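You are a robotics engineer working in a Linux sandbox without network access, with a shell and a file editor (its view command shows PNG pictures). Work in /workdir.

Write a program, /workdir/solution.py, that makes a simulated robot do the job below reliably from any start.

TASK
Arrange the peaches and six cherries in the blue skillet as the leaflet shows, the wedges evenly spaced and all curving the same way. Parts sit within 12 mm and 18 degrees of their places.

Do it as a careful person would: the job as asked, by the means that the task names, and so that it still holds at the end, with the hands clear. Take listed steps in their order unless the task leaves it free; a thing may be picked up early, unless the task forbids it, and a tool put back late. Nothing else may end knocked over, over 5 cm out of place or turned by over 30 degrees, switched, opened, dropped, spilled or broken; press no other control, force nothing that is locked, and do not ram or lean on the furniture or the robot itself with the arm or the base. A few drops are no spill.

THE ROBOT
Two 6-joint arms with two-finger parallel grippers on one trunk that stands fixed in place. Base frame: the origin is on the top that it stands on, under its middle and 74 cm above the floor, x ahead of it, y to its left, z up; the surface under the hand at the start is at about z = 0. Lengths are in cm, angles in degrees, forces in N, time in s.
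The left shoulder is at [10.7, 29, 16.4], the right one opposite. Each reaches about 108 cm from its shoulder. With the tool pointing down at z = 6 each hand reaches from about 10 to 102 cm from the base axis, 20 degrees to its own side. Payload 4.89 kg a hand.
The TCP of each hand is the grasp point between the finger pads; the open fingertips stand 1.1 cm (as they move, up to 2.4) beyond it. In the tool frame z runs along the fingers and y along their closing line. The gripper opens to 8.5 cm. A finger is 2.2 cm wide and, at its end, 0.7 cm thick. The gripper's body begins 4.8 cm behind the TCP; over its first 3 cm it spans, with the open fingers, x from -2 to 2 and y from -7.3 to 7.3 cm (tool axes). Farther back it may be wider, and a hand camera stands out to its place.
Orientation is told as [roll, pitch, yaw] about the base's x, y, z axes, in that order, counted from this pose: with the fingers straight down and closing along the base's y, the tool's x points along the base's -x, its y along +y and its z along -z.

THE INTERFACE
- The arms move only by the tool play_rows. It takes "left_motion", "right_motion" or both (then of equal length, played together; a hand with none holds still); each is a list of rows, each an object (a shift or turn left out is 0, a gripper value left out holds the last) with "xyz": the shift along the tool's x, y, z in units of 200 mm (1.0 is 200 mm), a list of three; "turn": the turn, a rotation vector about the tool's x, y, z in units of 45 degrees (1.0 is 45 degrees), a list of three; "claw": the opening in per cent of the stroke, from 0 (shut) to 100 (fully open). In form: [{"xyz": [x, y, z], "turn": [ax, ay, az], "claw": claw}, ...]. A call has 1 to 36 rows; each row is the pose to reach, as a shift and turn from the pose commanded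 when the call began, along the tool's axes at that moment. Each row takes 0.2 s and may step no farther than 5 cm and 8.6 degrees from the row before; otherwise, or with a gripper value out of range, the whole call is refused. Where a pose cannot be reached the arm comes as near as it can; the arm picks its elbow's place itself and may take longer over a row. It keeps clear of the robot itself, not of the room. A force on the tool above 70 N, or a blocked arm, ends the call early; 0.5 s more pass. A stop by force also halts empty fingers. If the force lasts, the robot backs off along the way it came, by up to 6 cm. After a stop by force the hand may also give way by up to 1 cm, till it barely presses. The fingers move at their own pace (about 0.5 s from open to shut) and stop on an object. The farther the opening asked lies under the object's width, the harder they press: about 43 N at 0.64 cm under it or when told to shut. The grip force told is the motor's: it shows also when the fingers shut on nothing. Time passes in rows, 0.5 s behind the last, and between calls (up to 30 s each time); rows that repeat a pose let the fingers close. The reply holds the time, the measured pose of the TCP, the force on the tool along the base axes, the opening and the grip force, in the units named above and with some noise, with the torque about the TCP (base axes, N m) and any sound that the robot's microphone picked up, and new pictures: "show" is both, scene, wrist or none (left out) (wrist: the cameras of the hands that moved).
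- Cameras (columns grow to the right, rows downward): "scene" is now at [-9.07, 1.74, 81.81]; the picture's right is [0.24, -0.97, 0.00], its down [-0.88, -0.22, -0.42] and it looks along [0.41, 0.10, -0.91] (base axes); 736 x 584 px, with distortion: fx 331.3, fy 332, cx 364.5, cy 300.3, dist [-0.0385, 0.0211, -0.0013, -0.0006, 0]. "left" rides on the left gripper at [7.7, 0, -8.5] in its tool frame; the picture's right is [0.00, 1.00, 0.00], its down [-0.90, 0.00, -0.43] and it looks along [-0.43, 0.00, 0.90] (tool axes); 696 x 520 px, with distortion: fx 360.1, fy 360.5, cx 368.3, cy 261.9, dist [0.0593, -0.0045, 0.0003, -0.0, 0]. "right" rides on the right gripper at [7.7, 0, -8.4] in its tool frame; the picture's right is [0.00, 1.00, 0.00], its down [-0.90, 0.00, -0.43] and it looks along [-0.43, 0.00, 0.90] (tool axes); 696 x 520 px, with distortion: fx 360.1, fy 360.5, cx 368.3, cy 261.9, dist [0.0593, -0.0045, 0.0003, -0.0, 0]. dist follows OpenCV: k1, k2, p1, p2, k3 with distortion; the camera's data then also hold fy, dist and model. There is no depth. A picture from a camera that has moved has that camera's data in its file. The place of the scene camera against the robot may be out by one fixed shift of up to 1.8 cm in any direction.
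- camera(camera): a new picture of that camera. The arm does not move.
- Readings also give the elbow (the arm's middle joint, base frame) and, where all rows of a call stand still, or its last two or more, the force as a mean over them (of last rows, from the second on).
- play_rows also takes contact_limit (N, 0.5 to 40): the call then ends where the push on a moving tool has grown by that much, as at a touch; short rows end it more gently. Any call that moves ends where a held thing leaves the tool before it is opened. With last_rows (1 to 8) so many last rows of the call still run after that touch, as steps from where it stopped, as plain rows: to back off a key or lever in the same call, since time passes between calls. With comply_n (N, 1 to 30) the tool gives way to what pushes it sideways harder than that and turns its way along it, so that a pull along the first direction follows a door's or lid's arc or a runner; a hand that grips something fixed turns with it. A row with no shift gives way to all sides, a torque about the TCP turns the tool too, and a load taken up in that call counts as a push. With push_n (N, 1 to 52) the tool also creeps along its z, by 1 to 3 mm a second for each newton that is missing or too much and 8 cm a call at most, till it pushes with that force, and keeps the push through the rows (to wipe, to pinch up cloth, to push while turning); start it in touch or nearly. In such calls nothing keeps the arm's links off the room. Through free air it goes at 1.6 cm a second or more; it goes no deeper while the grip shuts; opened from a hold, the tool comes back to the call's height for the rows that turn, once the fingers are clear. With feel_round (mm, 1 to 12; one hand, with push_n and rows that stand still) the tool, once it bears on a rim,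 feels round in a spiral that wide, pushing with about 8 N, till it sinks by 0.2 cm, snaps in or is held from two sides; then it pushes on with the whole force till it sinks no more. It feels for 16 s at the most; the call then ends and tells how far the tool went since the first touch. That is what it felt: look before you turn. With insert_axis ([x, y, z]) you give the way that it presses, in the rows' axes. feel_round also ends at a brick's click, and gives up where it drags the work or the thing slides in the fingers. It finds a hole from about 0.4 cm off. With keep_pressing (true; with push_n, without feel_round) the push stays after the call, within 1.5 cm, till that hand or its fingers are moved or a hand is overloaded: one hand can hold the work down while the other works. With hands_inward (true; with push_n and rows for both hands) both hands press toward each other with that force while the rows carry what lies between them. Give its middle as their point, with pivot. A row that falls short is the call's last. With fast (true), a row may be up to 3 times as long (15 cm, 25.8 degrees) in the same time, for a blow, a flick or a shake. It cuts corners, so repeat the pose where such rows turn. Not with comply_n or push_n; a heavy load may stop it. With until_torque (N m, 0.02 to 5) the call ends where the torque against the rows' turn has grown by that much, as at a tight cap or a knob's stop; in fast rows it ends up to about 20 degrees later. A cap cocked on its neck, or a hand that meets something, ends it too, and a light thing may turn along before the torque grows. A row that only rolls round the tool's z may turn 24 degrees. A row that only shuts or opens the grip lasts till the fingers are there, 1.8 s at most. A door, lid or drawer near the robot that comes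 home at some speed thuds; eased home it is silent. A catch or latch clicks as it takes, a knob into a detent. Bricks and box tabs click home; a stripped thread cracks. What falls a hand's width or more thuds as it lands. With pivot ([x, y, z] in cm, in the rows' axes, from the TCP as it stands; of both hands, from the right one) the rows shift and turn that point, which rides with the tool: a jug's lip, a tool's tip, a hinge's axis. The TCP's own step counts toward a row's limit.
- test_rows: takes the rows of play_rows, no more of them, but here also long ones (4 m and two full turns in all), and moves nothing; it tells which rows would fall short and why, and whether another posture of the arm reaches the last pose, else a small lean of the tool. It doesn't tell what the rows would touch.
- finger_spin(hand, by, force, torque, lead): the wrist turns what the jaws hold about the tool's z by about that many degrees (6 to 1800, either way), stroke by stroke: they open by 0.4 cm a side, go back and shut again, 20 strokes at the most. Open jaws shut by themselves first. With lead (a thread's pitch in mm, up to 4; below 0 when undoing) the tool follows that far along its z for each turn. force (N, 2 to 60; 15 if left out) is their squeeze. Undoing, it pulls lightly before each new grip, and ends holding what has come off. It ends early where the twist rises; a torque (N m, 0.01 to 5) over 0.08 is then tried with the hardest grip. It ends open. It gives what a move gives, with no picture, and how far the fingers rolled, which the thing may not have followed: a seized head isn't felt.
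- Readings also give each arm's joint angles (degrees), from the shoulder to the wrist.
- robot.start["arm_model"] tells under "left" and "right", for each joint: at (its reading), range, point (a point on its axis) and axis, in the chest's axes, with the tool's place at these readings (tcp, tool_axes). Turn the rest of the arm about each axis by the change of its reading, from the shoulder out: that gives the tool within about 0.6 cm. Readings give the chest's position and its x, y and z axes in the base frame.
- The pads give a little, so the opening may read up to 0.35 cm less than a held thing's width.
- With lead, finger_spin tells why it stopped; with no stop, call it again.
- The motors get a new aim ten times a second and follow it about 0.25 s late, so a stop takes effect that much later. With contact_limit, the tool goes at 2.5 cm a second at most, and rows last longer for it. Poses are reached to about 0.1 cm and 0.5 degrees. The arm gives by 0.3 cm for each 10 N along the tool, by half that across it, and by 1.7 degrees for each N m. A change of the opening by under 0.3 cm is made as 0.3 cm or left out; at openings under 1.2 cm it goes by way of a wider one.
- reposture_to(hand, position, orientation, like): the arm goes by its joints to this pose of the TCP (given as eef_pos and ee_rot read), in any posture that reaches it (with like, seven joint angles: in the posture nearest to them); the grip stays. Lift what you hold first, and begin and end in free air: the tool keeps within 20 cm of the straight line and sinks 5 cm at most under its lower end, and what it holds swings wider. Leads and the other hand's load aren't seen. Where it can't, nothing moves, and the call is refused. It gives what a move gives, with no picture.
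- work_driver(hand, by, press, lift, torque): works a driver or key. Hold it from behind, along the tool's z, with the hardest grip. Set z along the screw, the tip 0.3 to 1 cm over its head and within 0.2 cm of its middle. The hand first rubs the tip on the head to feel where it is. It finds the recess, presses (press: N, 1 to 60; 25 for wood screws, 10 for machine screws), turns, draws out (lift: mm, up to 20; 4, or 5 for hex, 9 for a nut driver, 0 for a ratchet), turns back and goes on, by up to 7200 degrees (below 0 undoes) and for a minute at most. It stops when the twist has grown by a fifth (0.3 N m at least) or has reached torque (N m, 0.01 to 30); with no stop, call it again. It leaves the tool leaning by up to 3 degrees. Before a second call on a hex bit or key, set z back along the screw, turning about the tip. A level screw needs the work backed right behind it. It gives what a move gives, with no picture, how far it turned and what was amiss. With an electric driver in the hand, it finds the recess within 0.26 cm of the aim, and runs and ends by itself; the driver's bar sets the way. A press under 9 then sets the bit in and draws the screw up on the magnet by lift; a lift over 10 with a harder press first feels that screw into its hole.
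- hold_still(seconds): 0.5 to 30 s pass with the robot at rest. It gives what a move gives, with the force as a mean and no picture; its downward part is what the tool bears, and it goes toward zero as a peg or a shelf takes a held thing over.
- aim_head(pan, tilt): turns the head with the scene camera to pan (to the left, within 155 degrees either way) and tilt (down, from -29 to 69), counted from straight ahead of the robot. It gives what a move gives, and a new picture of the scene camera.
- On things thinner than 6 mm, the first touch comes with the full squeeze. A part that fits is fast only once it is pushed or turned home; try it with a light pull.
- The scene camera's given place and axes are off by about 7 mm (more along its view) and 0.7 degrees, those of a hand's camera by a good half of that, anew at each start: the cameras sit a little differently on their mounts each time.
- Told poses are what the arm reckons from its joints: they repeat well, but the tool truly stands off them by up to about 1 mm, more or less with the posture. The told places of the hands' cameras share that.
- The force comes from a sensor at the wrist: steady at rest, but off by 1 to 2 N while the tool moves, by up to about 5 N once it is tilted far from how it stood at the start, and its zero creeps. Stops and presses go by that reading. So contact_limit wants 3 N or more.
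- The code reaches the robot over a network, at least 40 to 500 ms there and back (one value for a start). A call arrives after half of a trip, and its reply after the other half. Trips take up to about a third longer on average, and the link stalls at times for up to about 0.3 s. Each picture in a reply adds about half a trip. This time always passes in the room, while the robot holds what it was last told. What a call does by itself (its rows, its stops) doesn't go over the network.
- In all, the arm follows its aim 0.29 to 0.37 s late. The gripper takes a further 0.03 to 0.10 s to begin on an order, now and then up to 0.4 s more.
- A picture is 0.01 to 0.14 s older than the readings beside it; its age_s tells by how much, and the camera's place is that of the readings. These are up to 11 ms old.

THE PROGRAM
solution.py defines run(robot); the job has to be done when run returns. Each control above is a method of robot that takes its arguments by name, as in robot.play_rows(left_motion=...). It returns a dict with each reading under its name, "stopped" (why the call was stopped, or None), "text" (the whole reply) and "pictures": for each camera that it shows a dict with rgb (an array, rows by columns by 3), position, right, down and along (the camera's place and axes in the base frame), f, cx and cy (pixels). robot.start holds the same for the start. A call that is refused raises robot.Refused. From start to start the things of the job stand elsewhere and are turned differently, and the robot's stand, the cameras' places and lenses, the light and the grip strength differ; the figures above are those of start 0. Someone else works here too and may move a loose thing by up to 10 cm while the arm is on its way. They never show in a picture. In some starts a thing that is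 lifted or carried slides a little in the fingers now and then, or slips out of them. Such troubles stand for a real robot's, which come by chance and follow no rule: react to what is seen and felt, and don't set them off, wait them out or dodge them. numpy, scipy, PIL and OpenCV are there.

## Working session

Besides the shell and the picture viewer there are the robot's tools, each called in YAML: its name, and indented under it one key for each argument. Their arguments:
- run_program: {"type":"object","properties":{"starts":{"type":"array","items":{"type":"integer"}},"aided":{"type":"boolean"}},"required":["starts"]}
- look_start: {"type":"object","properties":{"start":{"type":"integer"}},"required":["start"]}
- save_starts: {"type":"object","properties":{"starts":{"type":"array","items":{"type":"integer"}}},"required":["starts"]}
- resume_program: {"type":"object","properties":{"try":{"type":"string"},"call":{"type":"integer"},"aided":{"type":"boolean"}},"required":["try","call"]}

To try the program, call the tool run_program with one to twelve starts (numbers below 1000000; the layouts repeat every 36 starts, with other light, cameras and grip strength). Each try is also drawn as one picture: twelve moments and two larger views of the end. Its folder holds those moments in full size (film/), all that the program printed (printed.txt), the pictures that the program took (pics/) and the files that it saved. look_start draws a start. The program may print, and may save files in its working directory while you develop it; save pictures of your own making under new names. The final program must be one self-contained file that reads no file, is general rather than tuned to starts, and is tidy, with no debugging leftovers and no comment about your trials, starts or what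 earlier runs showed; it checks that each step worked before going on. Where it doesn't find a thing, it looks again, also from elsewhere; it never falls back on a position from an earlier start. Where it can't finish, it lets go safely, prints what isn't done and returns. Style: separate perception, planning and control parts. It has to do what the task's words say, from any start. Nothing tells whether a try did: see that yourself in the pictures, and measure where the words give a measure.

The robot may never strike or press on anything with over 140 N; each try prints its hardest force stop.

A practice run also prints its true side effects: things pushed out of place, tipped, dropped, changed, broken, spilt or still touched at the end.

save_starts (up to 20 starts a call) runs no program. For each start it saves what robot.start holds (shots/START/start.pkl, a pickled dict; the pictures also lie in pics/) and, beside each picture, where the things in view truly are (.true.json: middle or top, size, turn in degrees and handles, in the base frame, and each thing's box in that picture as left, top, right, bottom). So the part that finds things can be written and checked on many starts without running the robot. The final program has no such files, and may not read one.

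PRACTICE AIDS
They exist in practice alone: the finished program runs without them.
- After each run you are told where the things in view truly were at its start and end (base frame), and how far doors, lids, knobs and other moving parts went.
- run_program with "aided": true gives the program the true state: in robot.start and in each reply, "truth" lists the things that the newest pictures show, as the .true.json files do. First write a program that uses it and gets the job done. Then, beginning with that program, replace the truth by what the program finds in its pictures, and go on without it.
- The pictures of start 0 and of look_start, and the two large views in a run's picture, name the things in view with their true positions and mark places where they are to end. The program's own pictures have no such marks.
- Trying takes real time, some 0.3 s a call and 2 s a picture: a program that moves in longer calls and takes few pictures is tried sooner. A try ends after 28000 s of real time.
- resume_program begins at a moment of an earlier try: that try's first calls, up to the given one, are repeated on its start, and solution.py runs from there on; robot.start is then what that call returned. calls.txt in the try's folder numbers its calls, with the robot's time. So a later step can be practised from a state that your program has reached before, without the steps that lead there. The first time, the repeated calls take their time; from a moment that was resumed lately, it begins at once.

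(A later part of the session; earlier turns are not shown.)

```bash
cd /workdir && wc src/*.py && cat src/10_geometry.py src/20_things.py src/30_pictures.py
```

```text
  120   472  3967 src/10_geometry.py
  135   635  5420 src/20_things.py
  176  1022  8476 src/30_pictures.py
  221  1405 11227 src/35_fruit.py
  463  2929 24216 src/40_planning.py
  196   943  9070 src/50_control.py
  338  1594 15763 src/60_job.py
 1649  9000 78139 total
"""Lay a peach half, ten peach wedges and six cherries in the skillet as the leaflet shows.

Lengths are in cm, angles in degrees, forces in N, places in the robot's base frame.
The parts of this file are: geometry, perception, planning, control and the job itself.
"""
import math
import re
from collections import Counter
from contextlib import suppress
from dataclasses import dataclass, field, replace
from functools import cached_property
from itertools import product

import cv2
import numpy as np
from scipy.optimize import least_squares
from scipy.spatial.transform import Rotation

# ======================================================================================
# Geometry
# ======================================================================================

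X_AXIS, Y_AXIS, UP = np.eye(3)
TOOL_DOWN = np.diag([-1.0, 1.0, -1.0])


def turn(axis, degrees):
    """The rotation about a unit axis."""
    x, y, z = axis
    cross = np.array([[0, -z, y], [z, 0, -x], [-y, x, 0]])
    angle = math.radians(degrees)
    return np.eye(3) + math.sin(angle) * cross + (1 - math.cos(angle)) * cross @ cross


def heading(degrees):
    """The level unit vector at this bearing."""
    return np.array([math.cos(math.radians(degrees)), math.sin(math.radians(degrees)), 0.0])


def bearing(vector):
    return math.degrees(math.atan2(vector[1], vector[0]))


def wrap(degrees):
    return (degrees + 180) % 360 - 180


def apart(a, b):
    """The level distance between two points."""
    return math.hypot(a[0] - b[0], a[1] - b[1])


def tipping(back):
    """The least rotation that brings the vertical onto the unit vector `back`."""
    axis = np.cross(UP, back)
    sine = np.linalg.norm(axis)
    return np.eye(3) if sine < 1e-9 else turn(axis / sine, math.degrees(math.atan2(sine, back[2])))


@dataclass
class Pose:
    """A place of the TCP and the tool's axes (the columns of R)."""
    p: np.ndarray
    R: np.ndarray

    def shifted(self, shift):
        return Pose(self.p + shift, self.R)

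    def raised(self, height):
        return self.shifted(UP * height)

    def to_base(self, points):
        return self.p + np.asarray(points) @ self.R.T

    @property
    def back(self):
        """The direction from the fingertips to the wrist."""
        return -self.R[:, 2]

    @property
    def spin(self):
        """The yaw that the tool would have if it were stood upright."""
        return bearing(tipping(self.back).T @ -self.R[:, 0])


def mismatch(a, b):
    """How far two poses differ, five degrees counting as a centimetre."""
    return np.linalg.norm(a.p - b.p) + math.degrees(Rotation.from_matrix(a.R.T @ b.R).magnitude()) / 5


def tool_axes(spin, tilt=0.0, toward=0.0):
    """The tool spun about the vertical, then tilted with its wrist toward a bearing."""
    return turn(heading(toward + 90), tilt) @ turn(UP, spin) @ TOOL_DOWN


def around(count):
    """So many level unit vectors, evenly spread from bearing 0."""
    angles = np.linspace(0, 2 * math.pi, count, endpoint=False)
    return np.column_stack([np.cos(angles), np.sin(angles), np.zeros(count)])


def inside_by(polygon, point):
    """How far a point lies inside a level polygon; below zero if it lies outside."""
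    return cv2.pointPolygonTest(np.float32(polygon[:, :2]), (float(point[0]), float(point[1])), True)


def convex_outline(points):
    """The corners of the level hull of these points, counterclockwise."""
    return points[cv2.convexHull(np.float32(points[:, :2]), returnPoints=False)[:, 0]] * [1, 1, 0]


def outward_normals(outline):
    sides = np.roll(outline, -1, axis=0) - outline
    return np.cross(sides, UP) / np.linalg.norm(sides, axis=1)[:, None]


def along_outline(polygon, spacing):
    """Points on the sides of a closed polygon, no farther apart than the spacing."""
    return np.vstack([np.linspace(a, b, math.ceil(apart(a, b) / spacing) + 1)
                      for a, b in zip(polygon, np.roll(polygon, -1, axis=0))])


# ======================================================================================
# The things and the leaflet's pattern
# ======================================================================================

RIM_RADIUS, RIM_HEIGHT, RIM_WIDTH = 13.52, 4.5, 0.35
CARAMEL_RADIUS, CARAMEL_HEIGHT = 12.15, 0.9
HANDLE_REACH, HANDLE_HEIGHT, HANDLE_TOP = 25.8, 4.5, 5.9
TRAY_FLOOR, TRAY_RIM_HEIGHT, TRAY_RIM_WIDTH = 0.5, 1.3, 0.8


def wedge_surface():
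    """A wedge that lies on a cut face, its length along x and its rounded back toward +y."""
    x = np.linspace(-3.0, 3.0, 13)[:, None]
    outer = np.sqrt(3.24 ** 2 - x ** 2) - 0.68
    inner = np.minimum(outer, 0.63 * (1 - (x / 3.0) ** 2))
    radius = np.hstack([inner, (inner + outer) / 2, outer, outer, outer, outer, (inner + outer) / 2, inner])
    angle = np.radians([0, 0, 0, 17, 33, 50, 50, 50])
    return np.dstack([x + 0 * radius, radius * np.cos(angle) - 1.28, radius * np.sin(angle)])


def round_surface(profile):
    """The body that a list of (radius, height) sweeps about the vertical."""
    return np.array([around(20) * radius + UP * height for radius, height in profile])


@dataclass(frozen=True, eq=False)
class Kind:
    """A kind of fruit: its shape (as rings of points) and the openings of the jaws for it."""
    name: str
    surface: np.ndarray
    middle: float
    least_area: float
    least_agreement: float
    open_gap: float
    near_gap: float
    held_gap: float
    asked_gap: float
    release_gap: float


HALF = Kind('peach half', round_surface([(0.9, 0), (1.9, 0.6), (2.55, 1.4), (2.8, 2.3), (1.5, 2.3)]),
            middle=1.2, least_area=11.5, least_agreement=0.4,
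            open_gap=7.0, near_gap=5.8, held_gap=5.1, asked_gap=4.7, release_gap=6.6)
WEDGE = Kind('peach wedge', wedge_surface(),
             middle=0.6, least_area=2.5, least_agreement=0.5,
             open_gap=3.0, near_gap=1.9, held_gap=1.55, asked_gap=1.25, release_gap=2.4)
CHERRY = Kind('cherry', round_surface([(0.35, 0), (0.72, 0.35), (0.87, 0.85), (0.72, 1.35), (0.35, 1.65)]),
              middle=0.85, least_area=0.6, least_agreement=0.25,
              open_gap=2.8, near_gap=2.15, held_gap=1.7, asked_gap=1.45, release_gap=2.3)
BOAT_ROLLS = -115.0, -85.0  # a wedge can rest on its rounded back like a boat, upright or heeling
HOLLOW_RADIUS, HOLLOW_FLOOR = 1.5, 1.4


@dataclass(eq=False)
class Piece:
    """A piece of fruit, or a place for one. `at` lies under its middle, level with its lowest point."""
    kind: Kind
    at: np.ndarray
    yaw: float = 0.0
    roll: float = 0.0
    pitch: float = 0.0
    propped: bool = False

    @property
    def lies_flat(self):
        return not self.propped and not self.roll

    @property
    def is_boat(self):
        return not self.propped and self.roll in BOAT_ROLLS

    @property
    def points(self):
        return self.surface.reshape(-1, 3)

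    @cached_property
    def surface(self):
        axes = turn(UP, self.yaw) @ turn(Y_AXIS, self.pitch) @ turn(X_AXIS, self.roll)
        shape = (self.kind.surface - UP * self.kind.middle) @ axes.T
        return shape + self.at - UP * shape[..., 2].min()


@dataclass
class Skillet:
    centre: np.ndarray
    handle: float

    def place(self, kind, radius, angle):
        """A place on the caramel; the angle counts from the handle."""
        direction = self.handle + angle
        return Piece(kind, self.centre + radius * heading(direction) + UP * CARAMEL_HEIGHT, direction)


@dataclass
class World:
    """What is known of the worktop. A tray is given by its four corners."""
    skillet: Skillet
    trays: list = field(default_factory=list)
    pieces: list = field(default_factory=list)

    def pattern(self):
        """The places of the leaflet, grouped into its steps. The first cherry goes into the half's hollow."""
        middle = self.skillet.place(HALF, 0, 0)
        half = self.nearest(HALF, middle.at, 1.0) or middle
        return [[middle],
                [self.skillet.place(WEDGE, 7.8, angle) for angle in range(0, 360, 36)],
                [Piece(CHERRY, half.at + UP * 2.0)]
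                + [self.skillet.place(CHERRY, 10.3, angle) for angle in range(18, 360, 72)]]

    def in_skillet(self, point):
        return apart(point, self.skillet.centre) < RIM_RADIUS

    def floor_at(self, point):
        if self.in_skillet(point):
            return CARAMEL_HEIGHT
        return TRAY_FLOOR if any(inside_by(tray, point) > 0 for tray in self.trays) else 0.0

    def support_at(self, point, kind):
        """The height at which a piece rests here; a cherry may sit in the half's hollow."""
        half = self.nearest(HALF, point, HOLLOW_RADIUS) if kind is CHERRY else None
        return half.at[2] + HOLLOW_FLOOR if half else self.floor_at(point)

    def on_a_dish(self, point, margin=0.0):
        return (apart(point, self.skillet.centre) < RIM_RADIUS + margin
                or any(inside_by(tray, point) > -margin for tray in self.trays))

    def dishes_outline(self):
        """The convex outline round the skillet and the trays."""
        return convex_outline(np.vstack([self.skillet.centre + around(24) * (RIM_RADIUS + RIM_WIDTH), *self.trays]))

    def nearest(self, kind, point, within):
        near = [piece for piece in self.pieces if piece.kind is kind and apart(piece.at, point) < within]
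        return min(near, key=lambda piece: apart(piece.at, point), default=None)


# ======================================================================================
# Perception
# ======================================================================================

class Picture:
    """A camera's picture, with the means to go between its pixels and places in the room.

    `misfit` corrects the camera's told place: a shift and a rotation vector in its own axes.
    `white` is the colour that the pale worktop has for this camera.
    `hand` holds points on the fingertips, and on what they hold, in front of a hand's camera.
    """

    def __init__(self, data, misfit=None, white=None, hand=None):
        self.data, self.hand = data, hand
        misfit = np.zeros(6) if misfit is None else misfit
        told = np.column_stack([data['right'], data['down'], data['along']])
        self.position = data['position'] + told @ misfit[:3]
        self.axes = told @ Rotation.from_rotvec(misfit[3:], degrees=True).as_matrix()
        self.lens = np.array([[data['f'], 0, data['cx']], [0, data.get('fy', data['f']), data['cy']], [0, 0, 1]])
        self.distortion = np.array(data.get('dist', np.zeros(5)), float)
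        self.rgb = data['rgb']
        self.white = self.worktop_colour() if white is None else white

    @cached_property
    def colour(self):
        """The picture with the worktop's colour as (1, 1, 1)."""
        return cv2.GaussianBlur(np.float32(self.rgb / self.white), (0, 0), 0.7)

    def worktop_colour(self):
        colours = self.sample(np.float32(self.rgb), level_grid(WORKTOP, 0, 1.0)).reshape(-1, 3)
        colours = colours[colours.max(axis=1) < 250]
        return np.median(colours[colours.min(axis=1) >= np.median(colours.min(axis=1))], axis=0)

    def project(self, points):
        """The pixels of these points; far outside the picture for points that lie out of view."""
        local = (points - self.position) @ self.axes
        depth = np.maximum(local[..., 2], 1e-3)
        x, y = np.clip(local[..., 0] / depth, -2, 2), np.clip(local[..., 1] / depth, -2, 2)
        k1, k2, p1, p2, k3 = self.distortion
        r2 = x * x + y * y
        radial = 1 + r2 * (k1 + r2 * (k2 + r2 * k3))
        bent = np.stack([x * radial + 2 * p1 * x * y + p2 * (r2 + 2 * x * x),
                         y * radial + 2 * p2 * x * y + p1 * (r2 + 2 * y * y)], axis=-1)
        return np.where((r2 < 3)[..., None], bent * np.diag(self.lens)[:2] + self.lens[:2, 2], -1000)

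    def on_level(self, pixels, height):
        """The points at this height that the pixels show."""
        flat = cv2.undistortPoints(np.float64(pixels).reshape(-1, 1, 2), self.lens, self.distortion)[:, 0]
        rays = np.column_stack([flat, np.ones(len(flat))]) @ self.axes.T
        return self.position + rays * ((height - self.position[2]) / rays[:, 2])[:, None]

    def looks_down_on(self, point):
        """Whether the camera sees a point steeply enough to judge what lies there."""
        return apart(point, self.position) < 1.2 * (self.position[2] - point[2])

    def sample(self, image, points):
        """The values of an image at a two-dimensional array of points; NaN where out of view."""
        pixels = np.float32(self.project(points))
        return cv2.remap(image, pixels, None, cv2.INTER_LINEAR, borderValue=(math.nan,) * 4)


WORKTOP = (0, 70, -60, 60)
USUAL_MISFIT = np.array([0.3, 0.3, 0.7, 0.3, 0.3, 0.3])


def level_grid(bounds, height, spacing):
    x, y = np.meshgrid(np.arange(*bounds[:2], spacing), np.arange(*bounds[2:], spacing), indexing='ij')
    return np.dstack([x, y, np.full(x.shape, float(height))])


def disc(inner, outer):
    """A kernel that takes the mean over a ring with these radii in pixels."""
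    radius = np.hypot(*np.mgrid[-outer:outer + 1, -outer:outer + 1])
    ring = np.float32((radius >= inner) & (radius <= outer))
    return ring / ring.sum()


def blueness(picture):
    red, _, blue = cv2.split(picture.colour)
    return np.maximum(blue - 1.15 * red, 0)


# ---------------------------------------------------------------- the skillet

def spot_skillet(picture):
    """The rough middle of the skillet, as a warm-coloured disc in a dark ring; or None."""
    grid = level_grid(WORKTOP, RIM_HEIGHT - 0.5, 0.5)
    colour = picture.sample(picture.colour, grid)
    warm = np.float32(colour[..., 0] > 1.8 * colour[..., 2] + 0.05)
    dark = np.float32(colour[..., 0] < 0.3)
    score = cv2.filter2D(warm, -1, disc(0, 18)) * cv2.filter2D(dark, -1, disc(24, 27))
    best = np.unravel_index(np.argmax(score), score.shape)
    return grid[best] * [1, 1, 0] if score[best] > 0.25 else None


def rim_pixels(picture, centre, search):
    """The pixels where the skillet's inside meets its blue rim, sought round a rough middle."""
    radii = RIM_RADIUS + np.arange(-search, search + 0.5, 0.04)
    points = centre + UP * RIM_HEIGHT + around(120)[:, None] * radii[:, None]
    blue = cv2.GaussianBlur(picture.sample(blueness(picture), points), (9, 1), 1.5)
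    found = []
    for profile, line in zip(blue, points):
        if np.isnan(profile).any() or profile.max() < 0.07:
            continue
        first = np.argmax(profile > profile.max() / 2)
        if first > 0:
            share = (profile.max() / 2 - profile[first - 1]) / (profile[first] - profile[first - 1])
            found.append(line[first - 1] + share * (line[first] - line[first - 1]))
    return picture.project(np.reshape(found, (-1, 3)))


def rim_errors(picture, pixels, centre):
    return np.hypot(*(picture.on_level(pixels, RIM_HEIGHT)[:, :2] - centre[:2]).T) - RIM_RADIUS


def fit_rim(picture, centre, search):
    """The middle of the rim that is seen near a rough middle, or None if too little of it fits."""
    for width, tolerance in ((search, 0.4), (0.7, 0.15)):
        pixels = rim_pixels(picture, centre, width)
        if len(pixels) < 20:
            return None
        fit = least_squares(lambda xy: rim_errors(picture, pixels, xy), centre[:2], loss='cauchy', f_scale=tolerance)
        centre = np.append(fit.x, 0)
    return centre if np.sum(np.abs(fit.fun) < 0.3) >= 20 else None


def find_handle(picture, centre):
    """The bearing of the skillet's handle, or None if the picture does not show it."""
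    directions = around(720)
    points = centre + UP * HANDLE_HEIGHT + directions[:, None] * np.arange(15.5, 21, 0.25)[:, None]
    blue = picture.sample(blueness(picture), points)
    share = np.mean(blue > 0.06, axis=1)
    offsets = np.arange(-24, 25)
    windows = (np.arange(720)[:, None] + offsets) % 720
    scores = share[windows] @ np.where(np.abs(offsets) < 8, 1 / 15, np.where(np.abs(offsets) > 14, -1 / 20, 0))
    window = windows[np.argmax(scores)]
    if scores.max() < 0.7 or np.isnan(blue[window]).any():
        return None
    return bearing(share[window] @ directions[window])


def calibrate(views, centre):
    """A hand camera's misfit and the skillet's middle, from several views of the rim."""
    misfit = np.zeros(6)
    for search in (1.5, 0.6):
        pictures = [Picture(view.data, misfit, view.white) for view in views]
        rims = [(picture, rim_pixels(picture, centre, search)) for picture in pictures]

        def errors(x):
            parts = [rim_errors(Picture(picture.data, x[:6], picture.white), pixels, x[6:])
                     for picture, pixels in rims if len(pixels)]
            return np.concatenate([search * np.arctan(part / search * 4) / 0.4 for part in parts] + [x[:6] / USUAL_MISFIT])

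        fit = least_squares(errors, np.r_[misfit, centre[:2]])
        misfit, centre = fit.x[:6], np.append(fit.x[6:], 0)
    return misfit, centre


# ---------------------------------------------------------------- the trays

def find_trays(picture):
    """The corners of the green trays, as far as the picture shows them."""
    spacing = 0.15
    grid = level_grid(WORKTOP, TRAY_RIM_HEIGHT, spacing)
    red, green, blue = cv2.split(picture.sample(picture.colour, grid))
    mask = np.uint8((green > 1.12 * red + 0.02) & (green > 1.04 * blue))
    mask = cv2.morphologyEx(mask, cv2.MORPH_OPEN, np.ones((3, 3)))
    mask = cv2.morphologyEx(mask, cv2.MORPH_CLOSE, np.ones((7, 7)))
    trays = []
    for contour in cv2.findContours(mask, cv2.RETR_EXTERNAL, cv2.CHAIN_APPROX_SIMPLE)[0]:
        if cv2.contourArea(contour) * spacing ** 2 > 50:
            corners = cv2.boxPoints(cv2.minAreaRect(contour))[:, ::-1] * spacing + grid[0, 0, :2]
            trays.append(np.column_stack([corners, np.zeros(4)]))
    return trays
```

```bash
cd /workdir && cat src/35_fruit.py
```

```text
# ---------------------------------------------------------------- the fruit

STRAYING = 16.0  # how far from the dishes fruit is looked for


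def cherry_votes(picture):
    """For each pixel, from 1 where it has a cherry's colour to -1 where it has not."""
    red, green, blue = cv2.split(picture.colour)
    purple = ((red + blue) / 2 - green) / (red + 0.05)
    votes = np.minimum((purple - 0.17) / 0.04, (red - np.maximum(green, blue) - 0.03) / 0.03)
    return with_glints(np.clip(votes, -1, 1), picture, widest=0.5)


def peach_votes(picture):
    """For each pixel, from 1 where it has a peach's colour to -1 where it has not.

    Peach is yellower than the caramel. A sheen adds white light, which leaves the hue of the
    squared colours as it is; where the sheen washes the colour out, a pixel says little.
    """
    red, green, blue = cv2.split(picture.colour)
    hue = (green ** 2 - blue ** 2) / np.maximum(red ** 2 - blue ** 2, 1e-3)
    plain = np.minimum((green - (red + blue) / 2 - 0.011) / 0.015, (red - blue - 0.14) / 0.05)
    shiny = np.minimum.reduce([(hue - 0.36) / 0.025, (red - blue - 0.2) / 0.05, (0.8 * red - blue) / 0.04])
    not_green = np.where(picture.rgb[..., 0] > 245, 1, (red - green) / 0.04)
    pale = np.clip((green - 0.35) / 0.25, 0, 1) * (red > green - 0.1)
    votes = np.clip(np.minimum(np.maximum(plain, shiny), not_green), 0.7 * pale - 1, 1)
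    return with_glints(votes, picture, widest=1.3)


def with_glints(votes, picture, widest):
    """The votes with bright gaps of up to this width, and the small holes in patches, counted for the colour."""
    scale = picture.lens[0, 0] / picture.position[2]
    size = 2 * round(widest * scale / 2) + 1
    patches = np.uint8(votes > 0.5)
    bridged = cv2.morphologyEx(patches, cv2.MORPH_CLOSE, cv2.getStructuringElement(cv2.MORPH_ELLIPSE, (size, size)))
    patches |= bridged & (picture.colour[..., 0] > 0.95) & (picture.colour[..., 0] > picture.colour[..., 1] - 0.2)
    _, gaps, facts, _ = cv2.connectedComponentsWithStats(1 - patches, connectivity=4)
    small = facts[:, cv2.CC_STAT_AREA] < (3 * widest * scale) ** 2
    return np.where((patches > 0) | small[gaps], np.maximum(votes, 0.7), votes)


def hull_mask(shape, pixels):
    return cv2.fillConvexPoly(np.zeros(shape[:2], np.uint8), cv2.convexHull(np.int32(pixels)), 1) > 0


def open_view(picture, skillet, inside):
    """Where the picture shows the skillet's inside, or else what lies outside it, without the hand in the way."""
    height, width = shape = picture.rgb.shape[:2]
    rim = picture.project(skillet.centre + around(90) * RIM_RADIUS + UP * RIM_HEIGHT)
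    foot = picture.project(skillet.centre + around(90) * CARAMEL_RADIUS)
    area = hull_mask(shape, rim) if inside else ~hull_mask(shape, np.vstack([rim, foot]))
    tips = picture.project(picture.hand)
    sides = [[x, y] for x in (0, width) for y in (0.7 * height, height)]
    return area & ~hull_mask(shape, np.vstack([tips, sides]))


class Evidence:
    """The votes of one picture for fruit of a kind's colour; they are 0 where it shows nothing."""

    def __init__(self, picture, kind, skillet, inside):
        self.picture, self.shown = picture, open_view(picture, skillet, inside)
        self.votes = (cherry_votes if kind is CHERRY else peach_votes)(picture) * self.shown
        self.unexplained = self.votes.copy()

    def cover(self, piece):
        """The window of the picture round a piece, the piece's silhouette in it, and its whole area."""
        pixels = self.picture.project(piece.surface)
        low = np.int32(pixels.min(axis=(0, 1)))
        size = np.minimum(np.int32(pixels.max(axis=(0, 1))) + 2 - low, 400)
        mask = np.zeros(size[::-1], np.uint8)
        rings = np.int32((pixels - low) * 16)
        for first in range(0, len(rings) - 1, 3):
            cv2.fillConvexPoly(mask, cv2.convexHull(rings[first:first + 4].reshape(-1, 2)), 1, cv2.LINE_8, 4)
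        (left, top), (right, bottom) = np.clip([low, low + size], 0, self.shown.shape[::-1])
        inner = mask[max(top - low[1], 0):, max(left - low[0], 0):][:bottom - top, :right - left]
        return np.s_[top:bottom, left:right], inner > 0, max(cv2.countNonZero(mask), 1)

    def pixel_size(self, point):
        return max((point - self.picture.position) @ self.picture.axes[:, 2], 1.0) / self.picture.lens[0, 0]

    def gain(self, piece):
        """The square centimetres of fruit that a piece would explain, less those that speak against it."""
        window, mask, _ = self.cover(piece)
        return self.unexplained[window][mask].sum() * self.pixel_size(piece.at) ** 2

    def share_shown(self, piece):
        window, mask, area = self.cover(piece)
        return self.shown[window][mask].sum() / area

    def agreement(self, piece):
        """The mean vote on as much of the piece as is shown."""
        window, mask, _ = self.cover(piece)
        return self.votes[window][mask].sum() / max(self.shown[window][mask].sum(), 1)

    def leave_to_explain(self, pieces):
        self.unexplained = self.votes.copy()
        for piece in pieces:
            window, mask, _ = self.cover(piece)
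            self.unexplained[window][mask] = np.minimum(self.votes[window][mask], 0)

    def thick_spots(self, height, least):
        """Points at a height under the middles of unexplained patches that are at least so thick."""
        depth = cv2.distanceTransform(np.uint8(self.unexplained > 0.3), cv2.DIST_L2, 3)
        rows, columns = np.nonzero((depth > 2.5) & (depth == cv2.dilate(depth, np.ones((21, 21)))))
        if not len(rows):
            return []
        points = self.picture.on_level(np.column_stack([columns, rows]), height)
        return [(2 * radius * self.pixel_size(point), point) for radius, point in zip(depth[rows, columns], points)
                if 2 * radius * self.pixel_size(point) > least and self.picture.looks_down_on(point)]


def climb(piece, views, steps, rounds):
    """Move a piece by ever smaller steps to where it explains the most. Returns its gain and the piece."""
    def moved(piece, change):
        at = piece.at + turn(UP, piece.yaw) @ change[:3]
        return replace(piece, at=at, yaw=piece.yaw + change[3], roll=piece.roll + change[4], pitch=piece.pitch + change[5])

    changes = np.diag(steps)[np.nonzero(steps)]
    changes = np.vstack([changes, -changes])
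    best, floor = sum(view.gain(piece) for view in views), piece.at[2] - 1e-6
    for _ in range(12 * rounds):
        before = best
        for change in changes:
            trial = moved(piece, change)
            gain = sum(view.gain(trial) for view in views) if trial.at[2] > floor else -math.inf
            if gain > best:
                best, piece = gain, trial
        if best == before:
            changes, rounds = changes / 2, rounds - 1
            if not rounds:
                break
    return best, piece


def fit_flat(piece, views, step, rounds):
    return climb(piece, views, step * np.array([1, 1, 0, 18 * (piece.kind is WEDGE), 0, 0]), rounds)


def fit_freely(piece, views):
    """The best fit of a piece that may be propped up or turned over; it takes more than one view."""
    steps = np.array([0.5, 0.5, 0.5, 12, 20, 12]) * ([1, 1, 1, 0, 0, 0] if piece.kind is CHERRY else 1)
    rolls = {WEDGE: range(-115, 245, 45), HALF: (0, 180), CHERRY: (0,)}[piece.kind]
    fits = [climb(replace(piece, roll=roll, pitch=0.0, propped=True), views, steps, 3) for roll in rolls]
    return max(fits, key=lambda fit: fit[0])


def fit_at(spot, kind, views, world):
    """The gain and the piece of a kind that best explains a thick spot."""
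    at = np.append(spot[:2], world.support_at(spot, kind))
    fits = [fit_flat(Piece(kind, at, yaw), views, 0.8, 2) for yaw in range(0, 360, 45 if kind is WEDGE else 360)]
    fits = [fit_flat(piece, views, 0.2, 2) for _, piece in sorted(fits, key=lambda fit: -fit[0])[:3]]
    return max(fits, key=lambda fit: fit[0])


def settle(piece, views, world):
    """A piece's exact place, and how it lies if it does not seem to lie flat."""
    floor = np.append(piece.at[:2], world.support_at(piece.at, piece.kind))
    gain, piece = fit_flat(replace(piece, at=floor), views, 0.15, 3)
    if min(view.agreement(piece) for view in views) < 0.85:
        others = [fit_freely(piece, views)]
        for roll, swing in product(BOAT_ROLLS, (0, 180)) if piece.kind is WEDGE else ():
            boat_gain, boat = fit_flat(replace(piece, yaw=piece.yaw + swing, roll=roll), views, 0.6, 4)
            others.append((boat_gain * 1.06, boat))
        other_gain, other = max(others, key=lambda fit: fit[0])
        if other_gain > 1.15 * gain:
            return other
    return piece


def explain(views, world, kinds, wanted):
    """The pieces of these kinds that explain the views' patches, the thickest patch first."""
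    pieces, tried = [], []
    while len(tried) < 30:
        spots = [spot for view in views for spot in view.thick_spots(TRAY_FLOOR + 1, 0.9)
                 if wanted(spot[1]) and all(apart(spot[1], other) > 0.8 for other in tried)]
        if not spots:
            break
        _, spot = max(spots, key=lambda spot: spot[0])
        tried.append(spot)
        fits = [fit_at(spot, kind, views, world) for kind in kinds]
        fits = [(gain, piece) for gain, piece in fits if gain > piece.kind.least_area * len(views)]
        if fits:
            pieces.append(max(fits, key=lambda fit: fit[0])[1])
        for view in views:
            view.leave_to_explain(pieces)
    for index, piece in enumerate(pieces):
        for view in views:
            view.leave_to_explain(pieces[:index] + pieces[index + 1:])
        pieces[index] = settle(piece, views, world)
    return pieces


def find_pieces(pictures, world):
    """The world's pieces, with those that all of these pictures show found anew."""
    found, kept = [], []
    for inside, kinds in product((True, False), ((HALF, WEDGE), (CHERRY,))):
        views = [Evidence(picture, kinds[0], world.skillet, inside) for picture in pictures]

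        def shown(piece):
            return all(view.picture.looks_down_on(piece.at) and view.share_shown(piece) > 0.75 for view in views)

        def wanted(point):
            return world.in_skillet(point) == inside and world.on_a_dish(point, margin=STRAYING)

        found += filter(shown, explain(views, replace(world, pieces=found), kinds, wanted))
        kept += [piece for piece in world.pieces
                 if piece.kind in kinds and world.in_skillet(piece.at) == inside and not shown(piece)]
    return found + [piece for piece in kept if not replace(world, pieces=found).nearest(piece.kind, piece.at, 1.2)]


def follow(picture, world, piece):
    """A piece as one picture shows it at about its known place; None if it does not lie so there."""
    view = Evidence(picture, piece.kind, world.skillet, world.in_skillet(piece.at))
    if view.share_shown(piece) < 0.6:
        return piece
    view.leave_to_explain([other for other in world.pieces
                           if other is not piece and (other.kind is CHERRY) == (piece.kind is CHERRY)])
    _, now = fit_flat(piece, [view], 0.5, 4)
    return now if view.agreement(now) > piece.kind.least_agreement else None
```

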